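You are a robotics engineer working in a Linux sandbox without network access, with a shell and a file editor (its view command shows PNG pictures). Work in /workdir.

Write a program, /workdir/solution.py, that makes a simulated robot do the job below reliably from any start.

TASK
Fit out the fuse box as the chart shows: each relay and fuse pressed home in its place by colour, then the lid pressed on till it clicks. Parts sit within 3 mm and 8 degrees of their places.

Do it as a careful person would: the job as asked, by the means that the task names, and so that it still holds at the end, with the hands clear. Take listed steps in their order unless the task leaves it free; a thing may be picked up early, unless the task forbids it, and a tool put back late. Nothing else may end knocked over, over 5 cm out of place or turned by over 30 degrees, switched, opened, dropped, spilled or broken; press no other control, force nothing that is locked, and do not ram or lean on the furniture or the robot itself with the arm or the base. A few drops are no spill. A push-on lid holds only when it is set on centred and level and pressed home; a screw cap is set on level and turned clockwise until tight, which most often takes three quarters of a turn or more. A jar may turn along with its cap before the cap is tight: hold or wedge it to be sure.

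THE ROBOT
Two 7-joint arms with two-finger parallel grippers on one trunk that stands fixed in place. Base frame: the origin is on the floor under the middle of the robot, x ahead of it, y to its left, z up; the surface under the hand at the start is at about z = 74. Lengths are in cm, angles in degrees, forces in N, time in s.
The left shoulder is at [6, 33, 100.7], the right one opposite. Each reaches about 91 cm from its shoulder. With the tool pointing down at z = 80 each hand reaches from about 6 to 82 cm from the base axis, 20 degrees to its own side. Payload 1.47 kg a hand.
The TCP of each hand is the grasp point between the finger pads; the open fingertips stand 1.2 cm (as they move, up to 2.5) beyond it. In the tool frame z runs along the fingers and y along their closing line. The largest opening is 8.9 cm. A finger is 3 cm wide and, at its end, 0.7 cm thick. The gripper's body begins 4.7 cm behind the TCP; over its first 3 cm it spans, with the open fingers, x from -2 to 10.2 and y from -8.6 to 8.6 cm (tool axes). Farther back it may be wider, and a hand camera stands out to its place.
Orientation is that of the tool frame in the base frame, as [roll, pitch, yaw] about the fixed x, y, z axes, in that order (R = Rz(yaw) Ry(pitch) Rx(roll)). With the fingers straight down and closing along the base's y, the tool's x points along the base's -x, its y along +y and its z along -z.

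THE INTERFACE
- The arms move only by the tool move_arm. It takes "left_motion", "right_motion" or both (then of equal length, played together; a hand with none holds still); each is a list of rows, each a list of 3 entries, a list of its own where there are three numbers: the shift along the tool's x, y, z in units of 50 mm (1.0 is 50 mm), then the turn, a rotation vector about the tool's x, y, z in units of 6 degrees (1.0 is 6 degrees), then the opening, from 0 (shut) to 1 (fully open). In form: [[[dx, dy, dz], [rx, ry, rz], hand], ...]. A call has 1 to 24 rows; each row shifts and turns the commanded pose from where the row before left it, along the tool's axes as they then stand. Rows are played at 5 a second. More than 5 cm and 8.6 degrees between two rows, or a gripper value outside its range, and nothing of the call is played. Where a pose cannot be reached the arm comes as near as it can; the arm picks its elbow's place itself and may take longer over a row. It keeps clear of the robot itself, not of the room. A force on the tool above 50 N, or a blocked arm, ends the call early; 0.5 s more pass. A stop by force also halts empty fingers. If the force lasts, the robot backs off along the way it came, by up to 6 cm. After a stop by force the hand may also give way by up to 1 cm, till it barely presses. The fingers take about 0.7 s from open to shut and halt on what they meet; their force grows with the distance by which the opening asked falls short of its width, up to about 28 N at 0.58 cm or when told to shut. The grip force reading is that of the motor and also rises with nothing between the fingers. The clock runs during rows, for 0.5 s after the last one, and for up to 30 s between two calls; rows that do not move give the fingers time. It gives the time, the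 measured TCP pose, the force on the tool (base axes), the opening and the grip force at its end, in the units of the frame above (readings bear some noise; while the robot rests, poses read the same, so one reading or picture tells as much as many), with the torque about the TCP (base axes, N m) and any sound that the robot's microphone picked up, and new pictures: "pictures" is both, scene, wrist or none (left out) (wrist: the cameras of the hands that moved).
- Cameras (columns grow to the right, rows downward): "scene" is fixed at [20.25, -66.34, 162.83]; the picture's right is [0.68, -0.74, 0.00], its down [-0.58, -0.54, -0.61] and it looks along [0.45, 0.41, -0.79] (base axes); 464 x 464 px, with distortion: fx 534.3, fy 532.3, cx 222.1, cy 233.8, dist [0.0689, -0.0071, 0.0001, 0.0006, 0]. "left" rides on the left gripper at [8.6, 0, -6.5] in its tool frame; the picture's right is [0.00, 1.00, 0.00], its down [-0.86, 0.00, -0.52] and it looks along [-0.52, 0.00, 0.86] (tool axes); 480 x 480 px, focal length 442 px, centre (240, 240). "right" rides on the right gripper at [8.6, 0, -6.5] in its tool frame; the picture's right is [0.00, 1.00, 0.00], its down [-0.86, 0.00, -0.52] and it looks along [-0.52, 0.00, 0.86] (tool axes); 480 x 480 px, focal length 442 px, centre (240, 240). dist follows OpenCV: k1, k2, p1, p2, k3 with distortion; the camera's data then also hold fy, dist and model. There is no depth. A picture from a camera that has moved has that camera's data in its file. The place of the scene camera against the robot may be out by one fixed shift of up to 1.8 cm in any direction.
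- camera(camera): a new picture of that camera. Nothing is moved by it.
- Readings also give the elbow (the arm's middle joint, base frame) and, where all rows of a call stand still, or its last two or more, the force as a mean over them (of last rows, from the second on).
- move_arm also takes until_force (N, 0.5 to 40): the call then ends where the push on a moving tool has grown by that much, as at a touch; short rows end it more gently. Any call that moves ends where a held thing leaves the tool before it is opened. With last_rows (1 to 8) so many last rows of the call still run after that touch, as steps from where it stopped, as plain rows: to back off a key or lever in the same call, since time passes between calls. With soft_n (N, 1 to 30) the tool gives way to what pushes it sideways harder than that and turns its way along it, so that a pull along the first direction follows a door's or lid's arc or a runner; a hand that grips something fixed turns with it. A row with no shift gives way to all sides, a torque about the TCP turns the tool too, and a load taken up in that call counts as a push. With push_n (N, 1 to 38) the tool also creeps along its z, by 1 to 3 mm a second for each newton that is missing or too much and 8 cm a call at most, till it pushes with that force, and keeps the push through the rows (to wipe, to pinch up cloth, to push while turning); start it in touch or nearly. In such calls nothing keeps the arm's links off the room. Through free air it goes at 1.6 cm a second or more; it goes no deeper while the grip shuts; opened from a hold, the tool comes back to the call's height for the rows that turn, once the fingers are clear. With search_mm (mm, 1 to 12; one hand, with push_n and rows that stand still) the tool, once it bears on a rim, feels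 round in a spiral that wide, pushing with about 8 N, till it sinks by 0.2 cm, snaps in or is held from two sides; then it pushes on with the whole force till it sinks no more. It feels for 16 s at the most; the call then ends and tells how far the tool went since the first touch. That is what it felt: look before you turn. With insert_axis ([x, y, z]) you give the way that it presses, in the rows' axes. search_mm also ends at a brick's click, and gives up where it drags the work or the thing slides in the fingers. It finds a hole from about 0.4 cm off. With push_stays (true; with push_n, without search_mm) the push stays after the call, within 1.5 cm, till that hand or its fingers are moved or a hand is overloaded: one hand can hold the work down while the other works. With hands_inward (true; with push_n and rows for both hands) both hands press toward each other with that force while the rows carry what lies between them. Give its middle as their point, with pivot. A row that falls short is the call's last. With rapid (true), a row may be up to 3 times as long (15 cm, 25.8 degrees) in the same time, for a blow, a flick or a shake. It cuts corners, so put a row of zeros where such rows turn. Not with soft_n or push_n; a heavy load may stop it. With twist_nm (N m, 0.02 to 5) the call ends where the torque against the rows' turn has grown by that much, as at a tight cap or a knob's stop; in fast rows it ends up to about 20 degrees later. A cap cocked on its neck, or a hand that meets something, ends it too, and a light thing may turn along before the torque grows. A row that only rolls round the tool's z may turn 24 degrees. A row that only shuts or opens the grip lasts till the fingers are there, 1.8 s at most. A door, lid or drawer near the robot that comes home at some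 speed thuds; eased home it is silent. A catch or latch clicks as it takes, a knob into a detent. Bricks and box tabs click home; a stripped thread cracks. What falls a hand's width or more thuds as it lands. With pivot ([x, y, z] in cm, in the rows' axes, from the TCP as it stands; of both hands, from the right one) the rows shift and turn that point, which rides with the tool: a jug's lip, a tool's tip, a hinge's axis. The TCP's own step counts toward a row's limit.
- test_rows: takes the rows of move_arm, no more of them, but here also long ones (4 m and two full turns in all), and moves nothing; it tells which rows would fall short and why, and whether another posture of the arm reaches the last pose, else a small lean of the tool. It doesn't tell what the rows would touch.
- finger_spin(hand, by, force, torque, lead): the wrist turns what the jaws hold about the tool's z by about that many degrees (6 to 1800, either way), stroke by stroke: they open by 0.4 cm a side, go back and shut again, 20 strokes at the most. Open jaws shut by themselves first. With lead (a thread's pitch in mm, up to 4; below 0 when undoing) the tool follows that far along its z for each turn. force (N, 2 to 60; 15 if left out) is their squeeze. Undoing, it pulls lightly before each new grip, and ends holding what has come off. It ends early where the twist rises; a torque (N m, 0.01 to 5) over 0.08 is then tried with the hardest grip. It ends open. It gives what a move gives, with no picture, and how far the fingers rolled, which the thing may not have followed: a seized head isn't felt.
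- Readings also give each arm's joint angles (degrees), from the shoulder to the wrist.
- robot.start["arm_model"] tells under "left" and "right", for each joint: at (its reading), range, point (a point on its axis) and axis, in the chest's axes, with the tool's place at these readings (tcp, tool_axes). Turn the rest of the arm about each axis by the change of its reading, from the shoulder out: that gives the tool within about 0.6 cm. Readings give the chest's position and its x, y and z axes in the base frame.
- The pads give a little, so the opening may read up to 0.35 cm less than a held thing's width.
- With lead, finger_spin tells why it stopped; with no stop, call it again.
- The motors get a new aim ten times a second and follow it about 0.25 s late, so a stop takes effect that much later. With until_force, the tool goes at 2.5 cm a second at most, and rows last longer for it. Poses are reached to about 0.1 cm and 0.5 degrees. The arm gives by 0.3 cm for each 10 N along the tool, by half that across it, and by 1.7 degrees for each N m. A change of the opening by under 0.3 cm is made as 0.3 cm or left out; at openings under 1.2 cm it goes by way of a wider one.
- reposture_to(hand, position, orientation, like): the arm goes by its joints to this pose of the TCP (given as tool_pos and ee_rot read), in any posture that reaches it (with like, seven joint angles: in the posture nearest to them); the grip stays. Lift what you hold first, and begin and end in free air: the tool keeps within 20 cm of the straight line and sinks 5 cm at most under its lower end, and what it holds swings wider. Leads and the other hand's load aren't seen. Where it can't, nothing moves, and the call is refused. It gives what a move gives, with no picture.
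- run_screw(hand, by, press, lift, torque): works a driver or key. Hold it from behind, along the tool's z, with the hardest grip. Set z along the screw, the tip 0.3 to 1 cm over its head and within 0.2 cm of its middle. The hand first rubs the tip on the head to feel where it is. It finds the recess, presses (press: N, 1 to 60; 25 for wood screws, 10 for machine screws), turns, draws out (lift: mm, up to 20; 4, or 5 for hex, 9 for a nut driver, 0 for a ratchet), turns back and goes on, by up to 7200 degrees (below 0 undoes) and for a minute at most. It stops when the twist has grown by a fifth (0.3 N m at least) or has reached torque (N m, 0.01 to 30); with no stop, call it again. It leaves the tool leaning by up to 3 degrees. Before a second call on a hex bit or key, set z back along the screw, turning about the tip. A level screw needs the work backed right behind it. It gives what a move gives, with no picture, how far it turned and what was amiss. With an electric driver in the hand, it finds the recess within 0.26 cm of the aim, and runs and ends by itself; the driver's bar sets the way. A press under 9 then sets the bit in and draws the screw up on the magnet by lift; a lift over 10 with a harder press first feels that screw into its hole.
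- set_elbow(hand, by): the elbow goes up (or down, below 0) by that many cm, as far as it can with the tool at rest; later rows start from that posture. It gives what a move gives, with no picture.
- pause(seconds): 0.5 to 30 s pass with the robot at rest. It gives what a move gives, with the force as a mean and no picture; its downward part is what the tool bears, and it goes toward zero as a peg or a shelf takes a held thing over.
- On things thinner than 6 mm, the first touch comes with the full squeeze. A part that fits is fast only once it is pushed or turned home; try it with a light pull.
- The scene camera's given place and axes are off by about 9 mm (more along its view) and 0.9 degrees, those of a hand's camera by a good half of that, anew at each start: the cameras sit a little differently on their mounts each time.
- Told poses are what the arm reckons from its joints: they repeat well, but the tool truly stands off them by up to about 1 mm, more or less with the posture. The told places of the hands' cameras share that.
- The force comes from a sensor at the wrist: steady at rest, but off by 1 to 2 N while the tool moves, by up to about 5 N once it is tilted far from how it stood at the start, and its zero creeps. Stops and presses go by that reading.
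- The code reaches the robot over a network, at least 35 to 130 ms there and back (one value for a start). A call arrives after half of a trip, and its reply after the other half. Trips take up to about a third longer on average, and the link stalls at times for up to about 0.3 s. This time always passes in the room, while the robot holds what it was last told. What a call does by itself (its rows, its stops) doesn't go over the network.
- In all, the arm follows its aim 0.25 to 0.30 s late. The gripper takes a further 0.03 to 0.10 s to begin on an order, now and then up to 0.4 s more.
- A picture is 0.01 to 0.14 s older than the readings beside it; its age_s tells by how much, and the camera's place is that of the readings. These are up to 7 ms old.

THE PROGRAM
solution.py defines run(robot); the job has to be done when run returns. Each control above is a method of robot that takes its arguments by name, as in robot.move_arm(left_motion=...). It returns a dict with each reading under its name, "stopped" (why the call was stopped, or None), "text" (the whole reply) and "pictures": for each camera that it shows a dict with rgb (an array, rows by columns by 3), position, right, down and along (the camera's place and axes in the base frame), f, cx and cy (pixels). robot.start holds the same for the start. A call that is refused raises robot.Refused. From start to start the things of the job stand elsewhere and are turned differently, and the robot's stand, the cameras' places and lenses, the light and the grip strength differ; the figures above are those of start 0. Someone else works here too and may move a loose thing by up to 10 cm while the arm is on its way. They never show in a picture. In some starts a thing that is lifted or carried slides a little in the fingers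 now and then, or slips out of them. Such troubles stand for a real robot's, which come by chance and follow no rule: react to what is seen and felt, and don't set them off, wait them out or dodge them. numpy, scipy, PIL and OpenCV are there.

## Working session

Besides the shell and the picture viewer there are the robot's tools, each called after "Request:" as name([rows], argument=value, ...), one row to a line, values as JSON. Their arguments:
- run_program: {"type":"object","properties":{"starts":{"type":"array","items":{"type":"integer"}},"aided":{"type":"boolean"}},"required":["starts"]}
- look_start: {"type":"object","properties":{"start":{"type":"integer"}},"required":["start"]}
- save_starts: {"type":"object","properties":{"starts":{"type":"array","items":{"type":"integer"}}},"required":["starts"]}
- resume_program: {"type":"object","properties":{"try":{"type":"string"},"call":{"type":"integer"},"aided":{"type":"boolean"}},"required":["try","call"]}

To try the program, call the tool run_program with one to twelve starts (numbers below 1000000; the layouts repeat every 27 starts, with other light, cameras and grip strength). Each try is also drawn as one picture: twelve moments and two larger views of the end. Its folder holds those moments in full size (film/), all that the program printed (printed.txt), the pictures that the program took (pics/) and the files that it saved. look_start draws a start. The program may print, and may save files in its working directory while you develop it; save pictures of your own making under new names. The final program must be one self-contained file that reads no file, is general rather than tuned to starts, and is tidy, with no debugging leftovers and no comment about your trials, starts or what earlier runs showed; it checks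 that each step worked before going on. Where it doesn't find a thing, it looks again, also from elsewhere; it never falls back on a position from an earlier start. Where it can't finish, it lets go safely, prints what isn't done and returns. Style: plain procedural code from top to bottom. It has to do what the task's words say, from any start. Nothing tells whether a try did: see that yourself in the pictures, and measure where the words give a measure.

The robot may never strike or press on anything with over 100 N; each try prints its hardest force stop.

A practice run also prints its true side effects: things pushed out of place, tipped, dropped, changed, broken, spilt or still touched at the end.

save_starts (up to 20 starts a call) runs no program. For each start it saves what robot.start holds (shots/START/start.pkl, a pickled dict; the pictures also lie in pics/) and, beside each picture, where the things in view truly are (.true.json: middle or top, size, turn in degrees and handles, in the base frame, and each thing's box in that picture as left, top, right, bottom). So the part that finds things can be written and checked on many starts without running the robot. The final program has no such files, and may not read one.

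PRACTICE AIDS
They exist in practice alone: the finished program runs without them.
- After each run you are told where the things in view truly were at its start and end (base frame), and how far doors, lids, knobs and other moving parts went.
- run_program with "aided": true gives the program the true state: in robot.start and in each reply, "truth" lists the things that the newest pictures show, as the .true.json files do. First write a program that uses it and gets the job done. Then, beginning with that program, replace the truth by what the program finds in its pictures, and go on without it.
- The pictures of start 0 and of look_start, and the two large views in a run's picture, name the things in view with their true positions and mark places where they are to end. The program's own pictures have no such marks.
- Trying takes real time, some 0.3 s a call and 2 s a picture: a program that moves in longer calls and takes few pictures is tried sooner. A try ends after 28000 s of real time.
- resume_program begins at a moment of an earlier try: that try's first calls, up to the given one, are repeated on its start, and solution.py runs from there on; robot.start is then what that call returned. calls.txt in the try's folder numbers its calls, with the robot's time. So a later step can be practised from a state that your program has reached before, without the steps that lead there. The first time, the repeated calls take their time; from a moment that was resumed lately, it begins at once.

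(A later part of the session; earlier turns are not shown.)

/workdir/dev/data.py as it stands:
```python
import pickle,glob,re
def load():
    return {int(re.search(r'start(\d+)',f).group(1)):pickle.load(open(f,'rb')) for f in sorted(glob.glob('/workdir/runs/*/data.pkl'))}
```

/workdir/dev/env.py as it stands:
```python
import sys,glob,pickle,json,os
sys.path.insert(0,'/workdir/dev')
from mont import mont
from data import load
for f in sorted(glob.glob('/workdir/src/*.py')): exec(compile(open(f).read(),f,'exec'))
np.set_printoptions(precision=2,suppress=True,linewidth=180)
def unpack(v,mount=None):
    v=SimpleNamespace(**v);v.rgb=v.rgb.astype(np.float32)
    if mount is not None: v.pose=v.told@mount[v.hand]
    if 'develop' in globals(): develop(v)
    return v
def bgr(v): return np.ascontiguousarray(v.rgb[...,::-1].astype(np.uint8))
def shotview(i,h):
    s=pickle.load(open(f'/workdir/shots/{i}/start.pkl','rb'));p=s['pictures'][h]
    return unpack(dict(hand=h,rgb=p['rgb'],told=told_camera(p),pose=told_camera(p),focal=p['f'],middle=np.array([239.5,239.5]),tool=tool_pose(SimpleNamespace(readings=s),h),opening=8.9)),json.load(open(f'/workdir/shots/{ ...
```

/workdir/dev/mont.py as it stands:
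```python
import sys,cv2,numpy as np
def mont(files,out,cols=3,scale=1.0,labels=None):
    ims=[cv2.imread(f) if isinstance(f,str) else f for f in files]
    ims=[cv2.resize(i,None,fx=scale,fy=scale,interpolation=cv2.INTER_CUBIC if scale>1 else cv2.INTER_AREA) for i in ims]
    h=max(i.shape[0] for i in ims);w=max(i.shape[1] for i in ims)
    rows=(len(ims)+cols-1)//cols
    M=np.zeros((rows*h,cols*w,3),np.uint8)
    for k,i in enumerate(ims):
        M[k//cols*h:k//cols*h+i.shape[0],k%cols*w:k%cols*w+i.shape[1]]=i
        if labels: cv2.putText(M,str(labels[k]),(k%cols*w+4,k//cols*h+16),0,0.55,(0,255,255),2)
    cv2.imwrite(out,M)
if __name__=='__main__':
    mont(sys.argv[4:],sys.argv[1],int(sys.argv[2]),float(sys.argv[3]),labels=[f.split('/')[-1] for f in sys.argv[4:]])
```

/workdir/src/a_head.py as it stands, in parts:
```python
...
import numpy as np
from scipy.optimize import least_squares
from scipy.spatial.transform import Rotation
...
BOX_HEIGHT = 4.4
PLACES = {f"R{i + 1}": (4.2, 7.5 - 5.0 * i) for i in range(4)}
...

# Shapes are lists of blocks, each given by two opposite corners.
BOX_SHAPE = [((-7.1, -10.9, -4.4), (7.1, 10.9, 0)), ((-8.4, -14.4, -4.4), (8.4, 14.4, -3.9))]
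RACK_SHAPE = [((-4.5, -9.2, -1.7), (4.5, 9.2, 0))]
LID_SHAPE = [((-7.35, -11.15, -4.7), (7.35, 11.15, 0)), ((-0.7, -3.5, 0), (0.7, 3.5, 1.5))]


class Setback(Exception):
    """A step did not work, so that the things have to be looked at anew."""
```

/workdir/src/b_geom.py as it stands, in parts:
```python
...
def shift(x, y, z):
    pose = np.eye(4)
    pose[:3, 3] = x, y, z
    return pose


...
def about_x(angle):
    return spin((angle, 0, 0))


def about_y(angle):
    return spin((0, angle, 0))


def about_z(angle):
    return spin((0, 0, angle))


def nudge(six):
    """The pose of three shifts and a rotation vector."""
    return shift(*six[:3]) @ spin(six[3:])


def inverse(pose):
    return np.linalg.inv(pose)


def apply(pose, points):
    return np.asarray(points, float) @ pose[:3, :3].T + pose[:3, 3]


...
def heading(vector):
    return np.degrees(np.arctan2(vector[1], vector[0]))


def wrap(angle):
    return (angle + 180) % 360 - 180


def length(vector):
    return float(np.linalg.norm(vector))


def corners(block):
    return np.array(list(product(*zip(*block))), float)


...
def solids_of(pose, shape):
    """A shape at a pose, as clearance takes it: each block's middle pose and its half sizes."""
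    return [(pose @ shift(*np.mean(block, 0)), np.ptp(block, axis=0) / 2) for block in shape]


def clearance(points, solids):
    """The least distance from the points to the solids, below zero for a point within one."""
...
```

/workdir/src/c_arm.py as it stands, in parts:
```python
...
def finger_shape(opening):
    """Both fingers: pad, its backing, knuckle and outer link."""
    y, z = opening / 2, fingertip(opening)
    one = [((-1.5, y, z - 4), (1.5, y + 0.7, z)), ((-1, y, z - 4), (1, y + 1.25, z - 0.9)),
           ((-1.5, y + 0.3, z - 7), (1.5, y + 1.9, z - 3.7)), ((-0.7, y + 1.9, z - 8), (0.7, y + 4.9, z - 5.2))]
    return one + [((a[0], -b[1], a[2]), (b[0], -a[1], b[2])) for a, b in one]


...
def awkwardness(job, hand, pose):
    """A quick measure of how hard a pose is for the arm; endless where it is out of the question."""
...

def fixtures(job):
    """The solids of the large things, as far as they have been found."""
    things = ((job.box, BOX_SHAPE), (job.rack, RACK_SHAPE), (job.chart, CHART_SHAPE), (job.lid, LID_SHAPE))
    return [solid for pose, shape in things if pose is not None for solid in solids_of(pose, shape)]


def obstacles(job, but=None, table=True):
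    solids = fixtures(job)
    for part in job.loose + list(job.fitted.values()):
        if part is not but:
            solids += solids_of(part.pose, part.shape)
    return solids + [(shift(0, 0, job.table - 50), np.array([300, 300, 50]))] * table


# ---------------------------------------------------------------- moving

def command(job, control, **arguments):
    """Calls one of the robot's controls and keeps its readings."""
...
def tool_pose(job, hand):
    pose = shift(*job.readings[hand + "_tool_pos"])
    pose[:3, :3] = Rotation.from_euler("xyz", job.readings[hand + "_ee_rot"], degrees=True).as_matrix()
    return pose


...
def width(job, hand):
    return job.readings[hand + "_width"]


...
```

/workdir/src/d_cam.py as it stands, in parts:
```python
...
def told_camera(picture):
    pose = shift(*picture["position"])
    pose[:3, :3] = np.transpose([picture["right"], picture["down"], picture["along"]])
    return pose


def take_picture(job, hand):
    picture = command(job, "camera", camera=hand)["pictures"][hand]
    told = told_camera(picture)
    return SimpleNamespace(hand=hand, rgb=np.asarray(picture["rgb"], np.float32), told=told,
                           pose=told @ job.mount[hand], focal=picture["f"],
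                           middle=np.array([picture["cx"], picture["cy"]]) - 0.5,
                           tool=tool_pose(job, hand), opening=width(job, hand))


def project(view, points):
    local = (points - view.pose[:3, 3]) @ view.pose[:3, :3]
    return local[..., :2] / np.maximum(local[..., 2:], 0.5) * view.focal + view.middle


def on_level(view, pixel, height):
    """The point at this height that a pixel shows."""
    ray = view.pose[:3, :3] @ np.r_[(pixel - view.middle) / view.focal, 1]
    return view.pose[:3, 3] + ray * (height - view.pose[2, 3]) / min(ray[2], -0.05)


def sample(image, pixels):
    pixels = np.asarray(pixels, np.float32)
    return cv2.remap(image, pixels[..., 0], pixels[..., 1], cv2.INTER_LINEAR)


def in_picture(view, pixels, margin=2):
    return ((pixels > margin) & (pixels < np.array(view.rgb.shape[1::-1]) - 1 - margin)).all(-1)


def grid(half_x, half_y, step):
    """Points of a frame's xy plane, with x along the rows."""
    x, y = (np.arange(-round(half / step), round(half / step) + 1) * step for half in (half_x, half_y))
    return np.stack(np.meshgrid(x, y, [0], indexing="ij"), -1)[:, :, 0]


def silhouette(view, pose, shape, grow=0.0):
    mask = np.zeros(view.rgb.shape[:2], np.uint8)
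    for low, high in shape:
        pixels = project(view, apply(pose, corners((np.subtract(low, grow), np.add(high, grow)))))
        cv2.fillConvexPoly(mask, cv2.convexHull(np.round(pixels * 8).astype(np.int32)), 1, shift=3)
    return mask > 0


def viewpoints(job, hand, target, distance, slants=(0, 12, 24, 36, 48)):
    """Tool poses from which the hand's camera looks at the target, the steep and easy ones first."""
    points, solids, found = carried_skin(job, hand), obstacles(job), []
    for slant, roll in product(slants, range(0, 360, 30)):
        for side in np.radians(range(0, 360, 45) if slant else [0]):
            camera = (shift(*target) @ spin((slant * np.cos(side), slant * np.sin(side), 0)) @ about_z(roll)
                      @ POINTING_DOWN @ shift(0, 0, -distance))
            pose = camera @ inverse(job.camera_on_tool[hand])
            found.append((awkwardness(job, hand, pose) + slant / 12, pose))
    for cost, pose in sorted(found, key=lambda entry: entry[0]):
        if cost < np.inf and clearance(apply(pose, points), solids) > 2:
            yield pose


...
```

View /workdir/v/a.png

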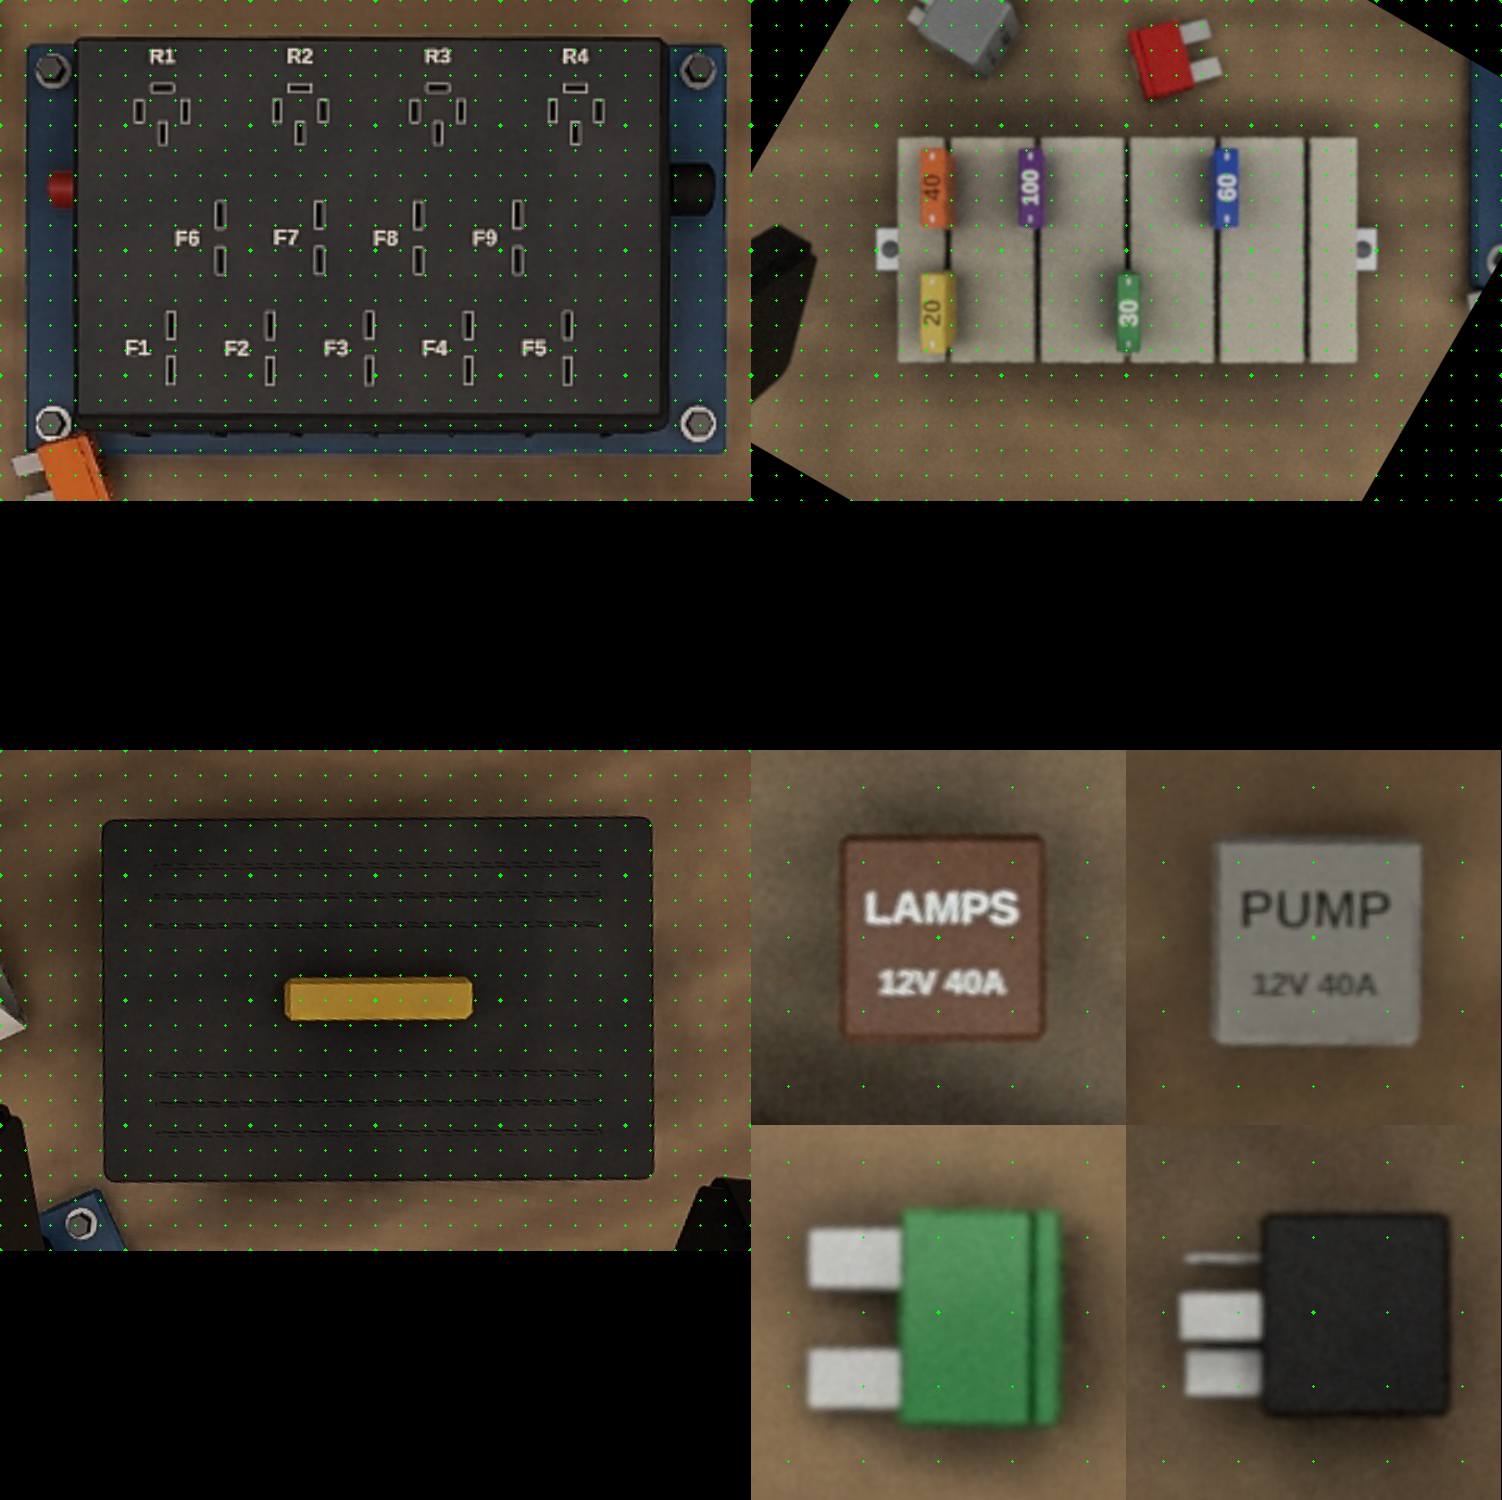

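```bash
cd /workdir; python3 - <<'E'
s=open('src/a_head.py').read()
a=s.index('# Shapes are lists');b=s.index('class Setback')
s=s[:a]+'''# Shapes are lists of blocks, each given by two opposite corners.
BOX_BODY = [((-6.9, -10.7, -4.4), (6.9, 10.7, 0))]
BOX_PLATE = [((-8.2, -14, -4.4), (8.2, 14, -4))]
BOX_STUDS = [((1.6, 10.7, -3.4), (3.2, 12.4, -1.6)), ((1.3, -13, -3.7), (3.5, -10.7, -1.3))]
BOX_BOLTS = [((x - 0.7, y - 0.7, -4), (x + 0.7, y + 0.7, -3.4)) for x in (-7.05, 7.05) for y in (-12.95, 12.95)]
BOX_SHAPE = BOX_BODY + BOX_PLATE + BOX_STUDS + BOX_BOLTS
RACK_HEIGHT = 1.7
RACK_BODY = [((-4.5, -9.2, -1.7), (4.5, 9.2, 0))]
RACK_SHAPE = RACK_BODY + [((-0.9, -10.6, -1.7), (0.9, 10.6, -1.3))]
# The chart's frame lies in the middle of its lower edge, with x up its face.
CHART_SHAPE = [((0, -21.3, -9), (31, 21.3, 0))]
CHART_LEAN = 60.5
CHART_PLACES = {name: (15.25 + 1.56 * x, 1.56 * y, 0) for name, (x, y) in PLACES.items()}

# What the fingers take a thing by, and what stands out from that.
BODY = {"fuse": [((-1.44, -0.33, 0), (1.44, 0.33, 1.85)), ((-1.46, -0.445, 1.8), (1.46, 0.445, 2.16))],
        "relay": [((-1.4, -1.4, 0), (1.4, 1.4, 2.55))],
        "lid": [((-0.8, -3.5, 0), (0.8, 3.5, 1.8))]}
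BELOW = {"fuse": [((-1.23, -0.04, -1.27), (-0.42, 0.04, 0)), ((0.42, -0.04, -1.27), (1.23, 0.04, 0))],
         "relay": [((-1, -1, -1.15), (1, 1, 0))],
         "lid": [((-7.35, -11.15, -4.4), (7.35, 11.15, 0))]}
# The families of colour that are told apart pixel by pixel, and the kinds of part in each.
FAMILIES = {"green": ["fuse"], "blue": ["fuse"], "yellow": ["fuse"], "red": ["fuse"], "purple": ["fuse"],
            "rust": ["fuse", "relay"], "dark": ["relay"], "pale": ["relay"]}


'''+s[b:]
s=s.replace("from scipy.optimize","from scipy.ndimage import gaussian_filter1d\nfrom scipy.optimize")
open('src/a_head.py','w').write(s)

s=open('src/c_arm.py').read()
a=s.index('def fixtures');b=s.index('# ---------------------------------------------------------------- moving')
s=s[:a]+'''def obstacles(job, but=None):
    """The solids of the table and of all that is known to be on it."""
    solids = [(shift(0, 0, job.table - 50), np.array([300, 300, 50]))]
    for pose, shape in ((job.box, BOX_SHAPE), (job.rack, RACK_SHAPE), (job.chart, CHART_SHAPE)):
        if pose is not None:
            solids += solids_of(pose, shape)
    for thing in job.loose + list(job.fitted.values()):
        if thing is not but:
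            solids += solids_of(thing.pose, thing.shape)
    return solids


'''+s[b:]
open('src/c_arm.py','w').write(s)

s=open('src/d_cam.py').read()
a=s.index('def take_picture');b=s.index('def project')
s=s[:a]+'''def develop(view, tint=None):
    """Sorts the pixels into families of colour, with the table's wood as the reference for cast and brightness."""
    logs = np.log(cv2.GaussianBlur(view.rgb, (0, 0), 0.9) + 4)
    chroma = logs[..., :2] - logs[..., 1:]
    view.tint = np.median(chroma[:300:3, ::3], (0, 1)) if tint is None else tint
    wood = (np.abs(chroma - view.tint).max(2) < 0.08) & (view.rgb[..., 1] > 45)
    plenty = wood.mean() > 0.08
    redness, yellowness = np.moveaxis(chroma - (np.median(chroma[wood], 0) if plenty else view.tint), 2, 0)
    view.light = logs[..., 1] - (np.median(logs[wood, 1]) if plenty else np.log(110))
    view.red_light = view.light + redness
    hue = heading((redness + 0.21, yellowness + 0.27))
    strength = np.hypot(redness + 0.21, yellowness + 0.27)
    bluish = (hue > -160) & (hue < -88) & (strength > 0.2)
    blue = bluish & ((yellowness < -0.74) | ((yellowness < -0.5) & (view.light - yellowness > 0.42)))
    view.masks = {
        "green": (hue > 110) & (strength > 0.35),
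        "blue": blue,
        "plate": bluish & ~blue,
        "purple": (hue > -82) & (hue < -25) & (strength > 0.4),
        "red": (hue > -22) & (hue < 20) & (strength > 0.6),
        "rust": (hue > 20) & (hue < 62) & (redness - 0.35 * yellowness > 0.09) & (strength > 0.38),
        "yellow": (hue > 66) & (hue < 105) & (yellowness > 0.22),
        "pale": (strength < 0.18) & (view.light > -0.35),
        "dark": ((strength < 0.18) & (view.light <= -0.35)) | ((strength < 0.26) & (view.light < -1)),
        "wood": np.hypot(redness, yellowness) < 0.12}
    return view


def take_picture(job, hand):
    picture = command(job, "camera", camera=hand)["pictures"][hand]
    told = told_camera(picture)
    view = SimpleNamespace(hand=hand, rgb=np.asarray(picture["rgb"], np.float32), told=told,
                           pose=told @ job.mount[hand], focal=picture["f"],
                           middle=np.array([picture["cx"], picture["cy"]]) - 0.5,
                           tool=tool_pose(job, hand), opening=width(job, hand))
    job.tint[hand] = develop(view, job.tint[hand]).tint
    return view


'''+s[b:]
s=s.replace('''def viewpoints(job, hand, target, distance, slants=(0, 12, 24, 36, 48)):''','''def pixels_per_cm(view, point):
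    return view.focal / max((point - view.pose[:3, 3]) @ view.pose[:3, 2], 5)


def tidied(mask, fill, thin):
    """The mask with gaps up to one size in pixels filled, and then without strands up to the other size."""
    mask = mask.astype(np.uint8)
    for operation, size in ((cv2.MORPH_CLOSE, fill), (cv2.MORPH_OPEN, thin)):
        disc = cv2.getStructuringElement(cv2.MORPH_ELLIPSE, (int(size / 2) * 2 + 1,) * 2)
        mask = cv2.morphologyEx(mask, operation, disc)
    return mask > 0


def own_fingers(view):
    return silhouette(view, view.tool, [block for i, block in enumerate(finger_shape(view.opening)) if i % 4 < 3], 0.2)


def rim(view, pose, shape):
    """Points of a shape along its outline in a picture, and the outline's outward directions there."""
    points, normals = [], []
    for block in shape:
        ends = corners(block)
        pixels = project(view, apply(pose, ends))
        ring = cv2.convexHull(pixels.astype(np.float32), returnPoints=False).ravel()
        for first, second in zip(ring, np.roll(ring, -1)):
            side = pixels[second] - pixels[first]
            normal = np.array([side[1], -side[0]]) / max(length(side), 1e-6)
            count = int(min(length(side) / 3, 24))
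            for share in 0.05 + 0.9 * (np.arange(count) + 0.5) / max(count, 1):
                points.append(ends[first] + share * (ends[second] - ends[first]))
                normals.append(normal * np.sign(normal @ (pixels[first] - pixels.mean(0))))
    points, normals = np.reshape(points, (-1, 3)), np.reshape(normals, (-1, 2))
    outside = project(view, apply(pose, points)) + 2.5 * normals
    keep = in_picture(view, outside, 4)
    keep[keep] = ~silhouette(view, pose, shape)[tuple(np.round(outside[keep]).astype(int).T[::-1])]
    return points[keep], normals[keep]


def fit_outline(view, mask, pose, shape, pivot, freedom, reach, hidden=None):
    """Moves a shape onto the mask's sharp edges; gives its pose and the share of its outline that lies on them.

    freedom holds the likely size of each shift and turn in the pivot's axes; reach is the way, in
    pixels, that is searched at first.
    """
    def moved(values):
        return pivot @ nudge(values * freedom) @ inverse(pivot) @ pose

    def misfit(values):
        return np.r_[((project(view, apply(moved(values), points)) - found) * normals).sum(1)[clear], values]

    values, share = np.zeros(6), 0.0
    for span in (reach, reach / 2, reach / 4, 2):
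        points, normals = rim(view, moved(values), shape)
        pixels = project(view, apply(moved(values), points))
        if hidden is not None and len(points):
            shown = sample(hidden.astype(np.float32), (pixels + normals)[None])[0] == 0
            points, normals, pixels = points[shown], normals[shown], pixels[shown]
        if len(points) < 6:
            return pose, 0.0
        offsets = np.arange(-2 * int(span) - 6, 2 * int(span) + 7) / 2
        lines = pixels[:, None] + normals[:, None] * offsets[:, None]
        leaving = -gaussian_filter1d(sample(mask.astype(np.float32), lines), 5, 1, order=1, mode="nearest")
        sharp = np.linalg.norm(gaussian_filter1d(sample(view.rgb, lines), 1.5, 1, order=1), axis=2)
        best = (leaving * (sharp + 0.3)).argmax(1)
        found, clear = lines[np.arange(len(best)), best], leaving[np.arange(len(best)), best] > 0.04
        fit = least_squares(misfit, values, loss="cauchy", f_scale=max(1.0, span / 3), xtol=1e-3)
        values, share = fit.x, (np.abs(fit.fun[:-6]) < 1.6).sum() / len(points)
    return moved(values), share


def viewpoints(job, hand, target, distance, slants=(0, 12, 24, 36, 48), toward=None):''')
s=s.replace('''            found.append((awkwardness(job, hand, pose) + slant / 12, pose))''','''            if toward is None or abs(wrap(heading(camera[:3, 2]) - toward)) < 30:
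                found.append((awkwardness(job, hand, pose) + slant / 12, pose))''')
open('src/d_cam.py','w').write(s)
E
cat > src/e_parts.py <<'E'
# ---------------------------------------------------------------- finding fuses and relays

# The ways in which a part can rest: how it is turned, and how unlikely that is.
RESTS = {"fuse": {"flat": (about_x(87), 0), "upright": (np.eye(4), 0), "on end": (about_y(90), 0.8),
                  "upside down": (about_x(180), 0.8)},
         "relay": {"flat": (about_x(90), 0), "upright": (np.eye(4), 0), "upside down": (about_x(180), 0.6)}}
WORDS = cv2.GaussianBlur(sum((np.abs(grid(1.15, 1.15, 0.05) - (x, 0, 0)) < (half_x, half_y, 1)).all(2)
                             for x, half_x, half_y in ((0.38, 0.26, 1), (-0.62, 0.17, 0.85))).astype(np.float32),
                         (0, 0), 1.5)


def bounds(shape):
    return np.min(shape, (0, 1)), np.max(shape, (0, 1))


def middle_of(kind):
    return np.mean(bounds(BODY[kind]), 0)


def spot_of(thing):
    return apply(thing.pose, middle_of(thing.kind))


def lowest(pose, shape):
    return min(apply(pose, corners(block))[:, 2].min() for block in shape)


def resting(kind, turn, spot, level):
    """The pose of a thing that rests at this level, turned so, with its body's middle over the spot."""
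    x, y = np.subtract(spot[:2], apply(turn, middle_of(kind))[:2])
    return shift(x, y, level - lowest(turn, BODY[kind] + BELOW[kind])) @ turn


def is_over(point, pose, shape, margin=0.0):
    return pose is not None and (np.abs(apply(inverse(pose), point)[:2]) < bounds(shape)[1][:2] + margin).all()


def new_thing(kind, colour, pose, rest, **more):
    return SimpleNamespace(kind=kind, colour=colour, pose=pose, rest=rest, shape=BODY[kind] + BELOW[kind], **more)


def cut_out(view, pixel, radius):
    """The part of a picture around a pixel, and the slice that it takes up."""
    left, top = np.maximum(np.subtract(pixel, radius), 0).astype(int)
    window = np.s_[top:int(pixel[1] + radius), left:int(pixel[0] + radius)]
    return SimpleNamespace(rgb=view.rgb[window], pose=view.pose, focal=view.focal, middle=view.middle - (left, top)), window


def words_match(view, pose):
    """How well a relay's top shows its two lines of print the right way up."""
    if (view.pose[:3, 3] - pose[:3, 3]) @ pose[:3, 2] < 3:
        return 0.0
    face = sample(view.rgb[..., 1], project(view, apply(pose @ shift(0, 0, 2.55), grid(1.15, 1.15, 0.05))))
    ink = cv2.GaussianBlur(np.abs(face - np.median(face)), (0, 0), 4, sigmaY=1)
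    return float(np.mean((ink - ink.mean()) * (WORDS - WORDS.mean())) / WORDS.std() / (ink.std() + 1.5))


def likeness(view, body, metal, kind, rest, pose):
    """How well a pose explains the pixels of a part's colour and those of bare metal, in square cm."""
    inside = silhouette(view, pose, BODY[kind])
    pins = silhouette(view, pose, BELOW[kind]) & ~inside
    score = (2 * body[inside].sum() - inside.sum() + metal[pins].sum()) / pixels_per_cm(view, pose[:3, 3]) ** 2
    if kind == "relay" and rest == "upright":
        score += 4 * max(words_match(view, pose), 0) - 1.4
    return score - RESTS[kind][rest][1]


def first_poses(job, view, pixel, kind, rest):
    """Poses, turned all round, of a part that rests in this way where the pixel shows it."""
    turn = RESTS[kind][rest][0]
    if kind == "fuse" and rest == "upright":
        for holder, shape in ((job.rack, RACK_BODY), (job.box, BOX_BODY)):
            spot = None if holder is None else on_level(view, pixel, holder[2, 3] + 1.2)
            if is_over(spot, holder, shape):
                return [shift(*spot[:2], holder[2, 3]) @ about_z(heading(holder[:, 0]))]
        return []
    above = apply(resting(kind, turn, (0, 0), 0), middle_of(kind))[2]
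    level = job.table
    for holder, shape in ((job.box, BOX_PLATE), (job.rack, RACK_BODY), (job.box, BOX_BODY)):
        if holder is not None and is_over(on_level(view, pixel, holder[2, 3] + shape[0][1][2] + above), holder, shape):
            level = holder[2, 3] + shape[0][1][2]
    spot = on_level(view, pixel, level + above)
    return [resting(kind, about_z(yaw) @ turn, spot, level) for yaw in range(0, 360, 15)]


def fit_part(job, view, pixel, body, metal, kind):
    """The best account of a part at a pixel: its score, rest and pose, and how much of its outline is seen."""
    scale = pixels_per_cm(view, on_level(view, pixel, job.table + 2))
    view, window = cut_out(view, pixel, 5 * scale)
    body, metal, fits = body[window], metal[window], []
    for rest in RESTS[kind]:
        poses, share = first_poses(job, view, pixel - (window[1].start, window[0].start), kind, rest), 0
        for reach in (0.6, 0.25) if poses else ():
            pose = max(poses, key=lambda pose: likeness(view, body, metal, kind, rest, pose))
            pivot = shift(*apply(pose, middle_of(kind)))
            pins = silhouette(view, pose, BELOW[kind]) & ~silhouette(view, pose, BODY[kind], -0.1)
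            pose, share = fit_outline(view, body, pose, BODY[kind], pivot, (0.5, 0.5, 0, 0, 0, 15), reach * scale,
                                      pins & body if kind == "relay" else None)
            poses = [pivot @ about_z(yaw) @ inverse(pivot) @ pose for yaw in (0, 90, 180, 270)]
        if poses:
            fits.append((likeness(view, body, metal, kind, rest, poses[0]), rest, poses[0], share))
    return max(fits, key=lambda fit: fit[0])


def scenery(job, view):
    """For each family of colour, the pixels that belong to something other than a loose part."""
    def covered(pose, shape, grow):
        return silhouette(view, pose, shape if pose is not None else [], grow)

    always = own_fingers(view) | covered(job.chart, [((0, -21, -0.3), (31, 21, 0))], 0.4)
    for thing in list(job.fitted.values()) + [thing for thing in job.loose if thing.kind == "lid"]:
        always |= covered(thing.pose, thing.shape if thing.kind == "lid" else BODY[thing.kind], 0.3)
    masks = dict.fromkeys(FAMILIES, always)
    masks["red"] = always | covered(job.box, BOX_STUDS, 0.2)
    masks["dark"] = always | covered(job.box, BOX_BODY + BOX_STUDS, 0.25)
    masks["pale"] = always | covered(job.rack, RACK_SHAPE, 0.15) | covered(job.box, BOX_BOLTS, 0)
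    return masks


def colour_name(view, family, kind, pixels):
    """The colour of a part of this family and kind, or None if it is too light or too dark for one."""
    if family == "rust":
        bright = np.percentile(view.red_light[pixels], 80)
        return ("orange" if bright > -0.05 else None) if kind == "fuse" else ("brown" if bright < 0.2 else None)
    if family == "pale":
        return "white" if np.percentile(view.light[pixels], 75) > 0.43 else "grey"
    return "black" if family == "dark" else family


def find_parts(job, view):
    """The loose fuses and relays that a picture shows."""
    taken, parts = scenery(job, view), []
    scale = pixels_per_cm(view, on_level(view, view.middle, job.table + 2))
    metal = np.where(view.masks["pale"], 1.0, -0.5) * ~taken["pale"]
    for family, kinds in FAMILIES.items():
        thick = 0.4 if "fuse" in kinds else 1.4
        body = tidied(tidied(view.masks[family] & ~taken[family], 0, 2), 0.45 * scale, thick * scale)
        left = body.copy()
        for _ in range(10):
            depth = cv2.distanceTransform(np.pad(left, 1).astype(np.uint8), cv2.DIST_L2, 3)[1:-1, 1:-1]
            if depth.max() < 0.6 * thick * scale:
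                break
            pixels, pixel = np.argwhere(left)[:, ::-1], np.array(cv2.minMaxLoc(depth)[3])
            for _ in range(4):
                near = pixels[np.linalg.norm(pixels - pixel, axis=1) < 2 * scale]
                pixel = near.mean(0)
            left[tuple(near.T[::-1])] = False
            options = [(*fit_part(job, view, pixel, body, metal, kind), kind) for kind in kinds
                       if colour_name(view, family, kind, tuple(near.T[::-1]))]
            if depth.max() > 3 * scale or not options:
                labels = cv2.connectedComponents(body.astype(np.uint8))[1]
                left &= labels != labels[tuple(near[0, ::-1])]
                continue
            score, rest, pose, share, kind = max(options, key=lambda option: option[0])
            inside, around = silhouette(view, pose, BODY[kind]), silhouette(view, pose, BODY[kind], 2.5)
            on_table = view.masks["wood"][around].mean() > 0.2 or is_over(pose[:3, 3], job.box, BOX_PLATE, 2) \
                or is_over(pose[:3, 3], job.rack, RACK_BODY, 1)
            if share > 0.45 and score > (1 if kind == "fuse" else 4) and on_table:
                left &= ~silhouette(view, pose, BODY[kind], 0.2)
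                if in_picture(view, project(view, apply(pose, corners(bounds(BODY[kind])))), 0).all():
                    sight = pose[:3, 3] - view.pose[:3, 3]
                    parts.append(new_thing(kind, colour_name(view, family, kind, tuple(near.T[::-1])), pose, rest,
                                           family=family, shade=np.percentile(view.light[inside], 75), share=share,
                                           doubt=(length(sight) + 2 * length(sight[:2])) / share, seen_by=view.hand))
    return parts


def shows_well(job, view, thing):
    """Whether a picture would show this thing clearly if it were where it is thought to be."""
    spot = spot_of(thing)
    sight = np.linspace(spot, view.pose[:3, 3], 40)[1:]
    return (in_picture(view, project(view, spot), 3 * pixels_per_cm(view, spot))
            and length((sight[-1] - spot)[:2]) < 0.6 * (sight[-1] - spot)[2]
            and not (own_fingers(view) & silhouette(view, thing.pose, thing.shape, 0.3)).any()
            and clearance(sight, obstacles(job, thing)) > 0.5)


def note_parts(job, view, afresh=True):
    """Brings the list of loose parts up to date with a picture; gives the parts that it shows."""
    seen = find_parts(job, view)
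    if afresh:
        job.loose = [old for old in job.loose if old.kind == "lid" or not shows_well(job, view, old)]
    for part in seen:
        same = [old for old in job.loose if length((spot_of(old) - spot_of(part))[:2]) < 1.6 and old.kind != "lid"
                and (old.family == part.family or part.kind == old.kind == "relay")]
        if all(old.doubt > part.doubt for old in same):
            job.loose = [old for old in job.loose if all(old is not twin for twin in same)] + [part]
    pale = sorted((part for part in job.loose if part.colour in ("grey", "white")), key=lambda part: part.shade)
    wanted = [colour for colour in ("grey", "white") if all(part.colour != colour for part in job.fitted.values())]
    if len(pale) == len(wanted):
        for part, colour in zip(pale, wanted):
            part.colour = colour
    return seen


# ---------------------------------------------------------------- finding the large things

TABLE_MAP = grid(50, 85, 0.5) + (65, -10, 0)


def find_on_table(views, level, parts):
    """The score and the pose of a thing, given as families of colour with the shapes that they fill.

    Each entry of parts has the family, the half sizes of its area and of the hole in that, and a weight.
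    """
    maps = {family: np.zeros(TABLE_MAP.shape[:2], np.float32) for family, *_ in parts}
    count = np.full(TABLE_MAP.shape[:2], 1e-3, np.float32)
    for view in views:
        pixels = project(view, TABLE_MAP + (0, 0, level))
        shown = sample((~own_fingers(view)).astype(np.float32), pixels)
        count += shown
        for family in maps:
            maps[family] += shown * sample(view.masks[family].astype(np.float32), pixels)
    best = (0, None)
    for yaw in range(-90, 90, 3):
        spread, scores = np.abs(apply(about_z(-yaw), grid(17, 17, 0.5)))[..., :2], 0
        for family, outer, inner, weight in parts:
            area = ((spread < outer).all(2) & ~(spread < inner).all(2)).astype(np.float32)
            scores = scores + weight * cv2.filter2D(maps[family] / count, -1, area / area.sum())
        if scores.max() > best[0]:
            best = scores.max(), shift(*TABLE_MAP.reshape(-1, 3)[scores.argmax()][:2], level) @ about_z(yaw)
    return best


def find_box(job, views):
    score, pose = find_on_table(views, job.table + BOX_HEIGHT, [
        ("dark", (6.5, 10.3), 0, 1), ("dark", (8.5, 12.5), (7.3, 11.2), -0.5),
        ("plate", (7, 13), (7, 11), 0.7), ("yellow", (3, 5), 0, -4)])
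    return pose if score > 0.8 else None


def find_lid(job, views):
    score, pose = find_on_table(views, job.table + 4.4, [
        ("dark", (7.3, 11.1), (1.5, 4), 1), ("dark", (9, 13), (7.8, 11.6), -0.5), ("yellow", (2.5, 5), 0, 3)])
    return pose if score > 1.15 else None


def find_rack(job, views):
    score, pose = find_on_table(views, job.table + RACK_HEIGHT, [
        ("pale", (4.5, 9.2), 0, 1), ("pale", (6.5, 11.2), (4.9, 9.6), -1.5), ("wood", (6.5, 11.2), (4.9, 9.6), 0.3)])
    return pose if score > 0.55 else None


def read_chart(job, view):
    """The chart's pose and the colour that it shows at each place, or None."""
    coloured = np.any([view.masks[family] for family, kinds in FAMILIES.items() if "fuse" in kinds], 0)
    blobs = [cv2.moments(cv2.convexHull(ring)) for ring in
             cv2.findContours(tidied(coloured, 9, 5).astype(np.uint8), cv2.RETR_EXTERNAL, cv2.CHAIN_APPROX_NONE)[0]]
    marks = np.array([(blob["m10"], blob["m01"]) / np.float64(blob["m00"]) for blob in blobs if 200 < blob["m00"] < 4000])
    drawn = apply(about_y(-CHART_LEAN), [point for name, point in CHART_PLACES.items() if name[0] == "F"])
    row = apply(about_y(-CHART_LEAN), CHART_PLACES["F3"])

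    def misses(values):
        off = project(view, apply(shift(*values[:2], job.table) @ about_z(values[2]), drawn))[:, None] - marks
        return off[np.arange(len(drawn)), np.linalg.norm(off, axis=2).argmin(1)].ravel()

    if len(marks) < len(drawn):
        return None
    guesses = []
    for first, last in product([on_level(view, mark, job.table + row[2]) for mark in marks], repeat=2):
        yaw = heading(first - last) - 90
        guesses.append((*((first + last) / 2 - apply(about_z(yaw), row))[:2], yaw))
    fit = least_squares(misses, min(guesses, key=lambda guess: length(misses(guess))))
    chart, colours = shift(*fit.x[:2], job.table) @ about_z(fit.x[2]) @ about_y(-CHART_LEAN), {}
    if np.abs(fit.fun).max() > 10:
        return None
    shades = {}
    for name, point in CHART_PLACES.items():
        kind = kind_at(name)
        pixels = project(view, apply(chart @ shift(*point), grid(1.9, 0.7 if kind == "fuse" else 1.9, 0.1))).reshape(-1, 2)
        if not in_picture(view, pixels).all():
            return None
        patch = tuple(np.round(pixels).astype(int).T[::-1])
        family = max((family for family in FAMILIES if kind in FAMILIES[family]), key=lambda f: view.masks[f][patch].sum())
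        colours[name] = {"rust": "orange" if kind == "fuse" else "brown", "dark": "black", "pale": "grey"}.get(family, family)
        if family == "pale":
            shades[name] = np.median(view.light[patch])
    if shades:
        colours[max(shades, key=shades.get)] = "white"
    return chart, colours


def kind_at(place):
    return {"F": "fuse", "R": "relay", "l": "lid"}[place[0]]


E
cat > dev/t1.py <<'E'
from env import *
import time
D=load()
def mkjob(): return SimpleNamespace(table=74.,box=None,rack=None,chart=None,loose=[],fitted={})
def err(p,t):
    c=apply(p.pose,np.mean(bounds(p.shape),0));e=c-t['centre']
    ye=wrap(heading(p.pose[:,0])+90-t['yaw']) if p.rest=='upright' else wrap(heading(p.pose[:,2])+180-t['yaw'])
    return e,ye
for s,d in D.items():
    if len(sys.argv)>1 and str(s) not in sys.argv: continue
    job=mkjob();t0=time.time()
    V=[unpack(v) for v in d['survey']]
    b=find_box(job,V);l=find_lid(job,V);r=find_rack(job,V)
    T={t['name']:t for t in d['truth']}
    print(s,'box',(b-d['box'])[:2,3],round(heading(b[:,0])),'lid',l[:2,3]-T['fuse box lid']['centre'][:2],'rack',(r-d['box'])[:2,3]-(-6.5,28.5),end=' ')
    job.box=d['box'];v=unpack(d['rack'])
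    job.rack,sh=fit_outline(v,tidied(v.masks['pale'],9,0),r,RACK_BODY,r,(1,1,0,0,0,5),20);print((job.rack-d['box'])[:2,3]-(-6.5,28.5),round(sh,2),end=' ')
    c=T['fuse chart'];job.chart=shift(*c['centre'][:2],74)@about_z(c['yaw']+90)@shift(-10.1,0,0)@about_y(-60.5)
    rc=read_chart(job,unpack(d['chart']));print(rc and ((rc[0]-job.chart)[:2,3],''.join(x[:3] for x in rc[1].values())))
    job.loose=[new_thing('lid','lid',l,'upright')]
    for v in d['survey']: note_parts(job,unpack(v,d['mount']),False)
    P=[t for t in d['truth'] if t['name'].endswith(('fuse','relay'))];used=set()
    for p in job.loose[1:]:
        t=min(P,key=lambda t:length(err(p,t)[0]));e,ye=err(p,t);used.add(id(t))
        if length(e)>.35 or t['name']!=f'{p.colour} {p.kind}' or (t['tilt']<5)!=(p.rest=='upright'): print('   survey',p.colour,p.kind,p.rest,spot_of(p),round(p.share,2),'|',t['name'],t['tilt'],e,round(ye))
    print('   missed',[(t['name'],t['centre']) for t in P if id(t) not in used],round(time.time()-t0,1))
    E=[]
    for t,v in d['close']:
        S=find_parts(job,unpack(v))
        if not S: print('   none',t['name']);continue
        p=min(S,key=lambda p:length(err(p,t)[0]));e,ye=err(p,t);E.append([*e[:2],wrap(4*ye)/4,p.share])
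        if length(e[:2])>.17 or t['name']!=f'{p.colour} {p.kind}' or (t['tilt']<5)!=(p.rest=='upright') or p.share<.8 or p.rest not in('flat','upright') or(p.rest=='upright' and abs(ye)>5): print('   close',p.colour,p.kind,p.rest,round(p.share,2),'|',t['name'],t['tilt'],e,round(ye))
        for q in S:
            u=min(P,key=lambda t:length(err(q,t)[0]))
            if length(err(q,u)[0])>1 or u['name']!=f'{q.colour} {q.kind}': print('   ghost',q.colour,q.kind,q.rest,spot_of(q),round(q.share,2),u['name'])
    print('   rms',np.sqrt(np.mean(np.square(E),0)))
E
python3 dev/t1.py
```

```text
5 box [ 0.5 -0.5] 0 lid [ 0.3 -0.5] rack [ 0. -1.] [ 0.01 -0.04] 0.88 None
   survey orange fuse flat [ 59.03 -13.27  74.41] 0.88 | orange fuse 83 [-0.01 -0.15 -0.43] -67
   missed [('blue fuse', [63.8, -0.1, 76.1]), ('purple fuse', [63.8, 7.1, 76.1])] 10.5
   none orange fuse
   close black relay flat 0.74 | black relay 90 [0.03 0.03 0.  ] 0
   rms [0.04 0.04 0.37 0.94]
12 box [0.5 1. ] 3 lid [0.8 0.5] rack [0.5 0.5] [0.04 0.07] 0.84 None
   survey blue fuse flat [72.   -4.74 74.41] 1.0 | blue fuse 90 [ 0.09  0.09 -0.43] 93
   missed [('black relay', [77.2, 4.5, 75.4]), ('purple fuse', [63.8, 12.1, 76.1])] 9.2
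   ghost yellow fuse upside down [55.52 -5.51 75.08] 0.65 yellow fuse
   close black relay flat 0.78 | black relay 90 [ 0.01 -0.02  0.  ] 0
   close white relay flat 0.63 | white relay 90 [ 0.09 -0.03  0.  ] 0
   rms [0.04 0.04 0.6  0.93]
14 box [ 0.5 -0.5] -3 lid [ 0.4 -0.6] rack [ 0.  -0.5] [-0.12 -0.04] 0.84 None
   survey grey relay flat [53.54 32.85 75.4 ] 0.64 | grey relay 90 [-0.37 -0.25  0.  ] 176
   missed [('blue fuse', [58.8, 9.9, 76.1]), ('black relay', [71.5, 11.0, 75.4]), ('purple fuse', [58.8, 17.1, 76.1])] 9.6
   none blue fuse
   close black relay flat 0.8 | black relay 90 [-0.1  -0.01  0.  ] 0
   rms [ 0.11  0.04 11.79  0.93]
17 box [-0.5  0. ] 3 lid [-0.3  0. ] rack [0.5 0. ] [0.03 0.06] 0.82 None
   survey grey relay flat [88.12 11.33 75.4 ] 0.52 | grey relay 90 [ 0.89 -0.58  0.  ] 1
   missed [('blue fuse', [63.8, 9.9, 76.1]), ('red fuse', [63.8, 13.5, 76.1]), ('blue fuse', [63.8, 6.3, 76.1]), ('black relay', [73.8, 6.8, 75.4]), ('brown relay', [69.8, 20.0, 75.9]), ('purple fuse', [63.8, 17.1, 76.1])] 11.6
   close brown relay upright 0.48 | brown relay 0 [ 0.01 -0.06 -0.05] 0
   rms [0.03 0.05 0.44 0.91]Traceback (most recent call last):
  File "/workdir/dev/t1.py", line 15, in <module>
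    print(s,'box',(b-d['box'])[:2,3],round(heading(b[:,0])),'lid',l[:2,3]-T['fuse box lid']['centre'][:2],'rack',(r-d['box'])[:2,3]-(-6.5,28.5),end=' ')
                   ~^~~~~~~~~
TypeError: unsupported operand type(s) for -: 'NoneType' and 'float'
```

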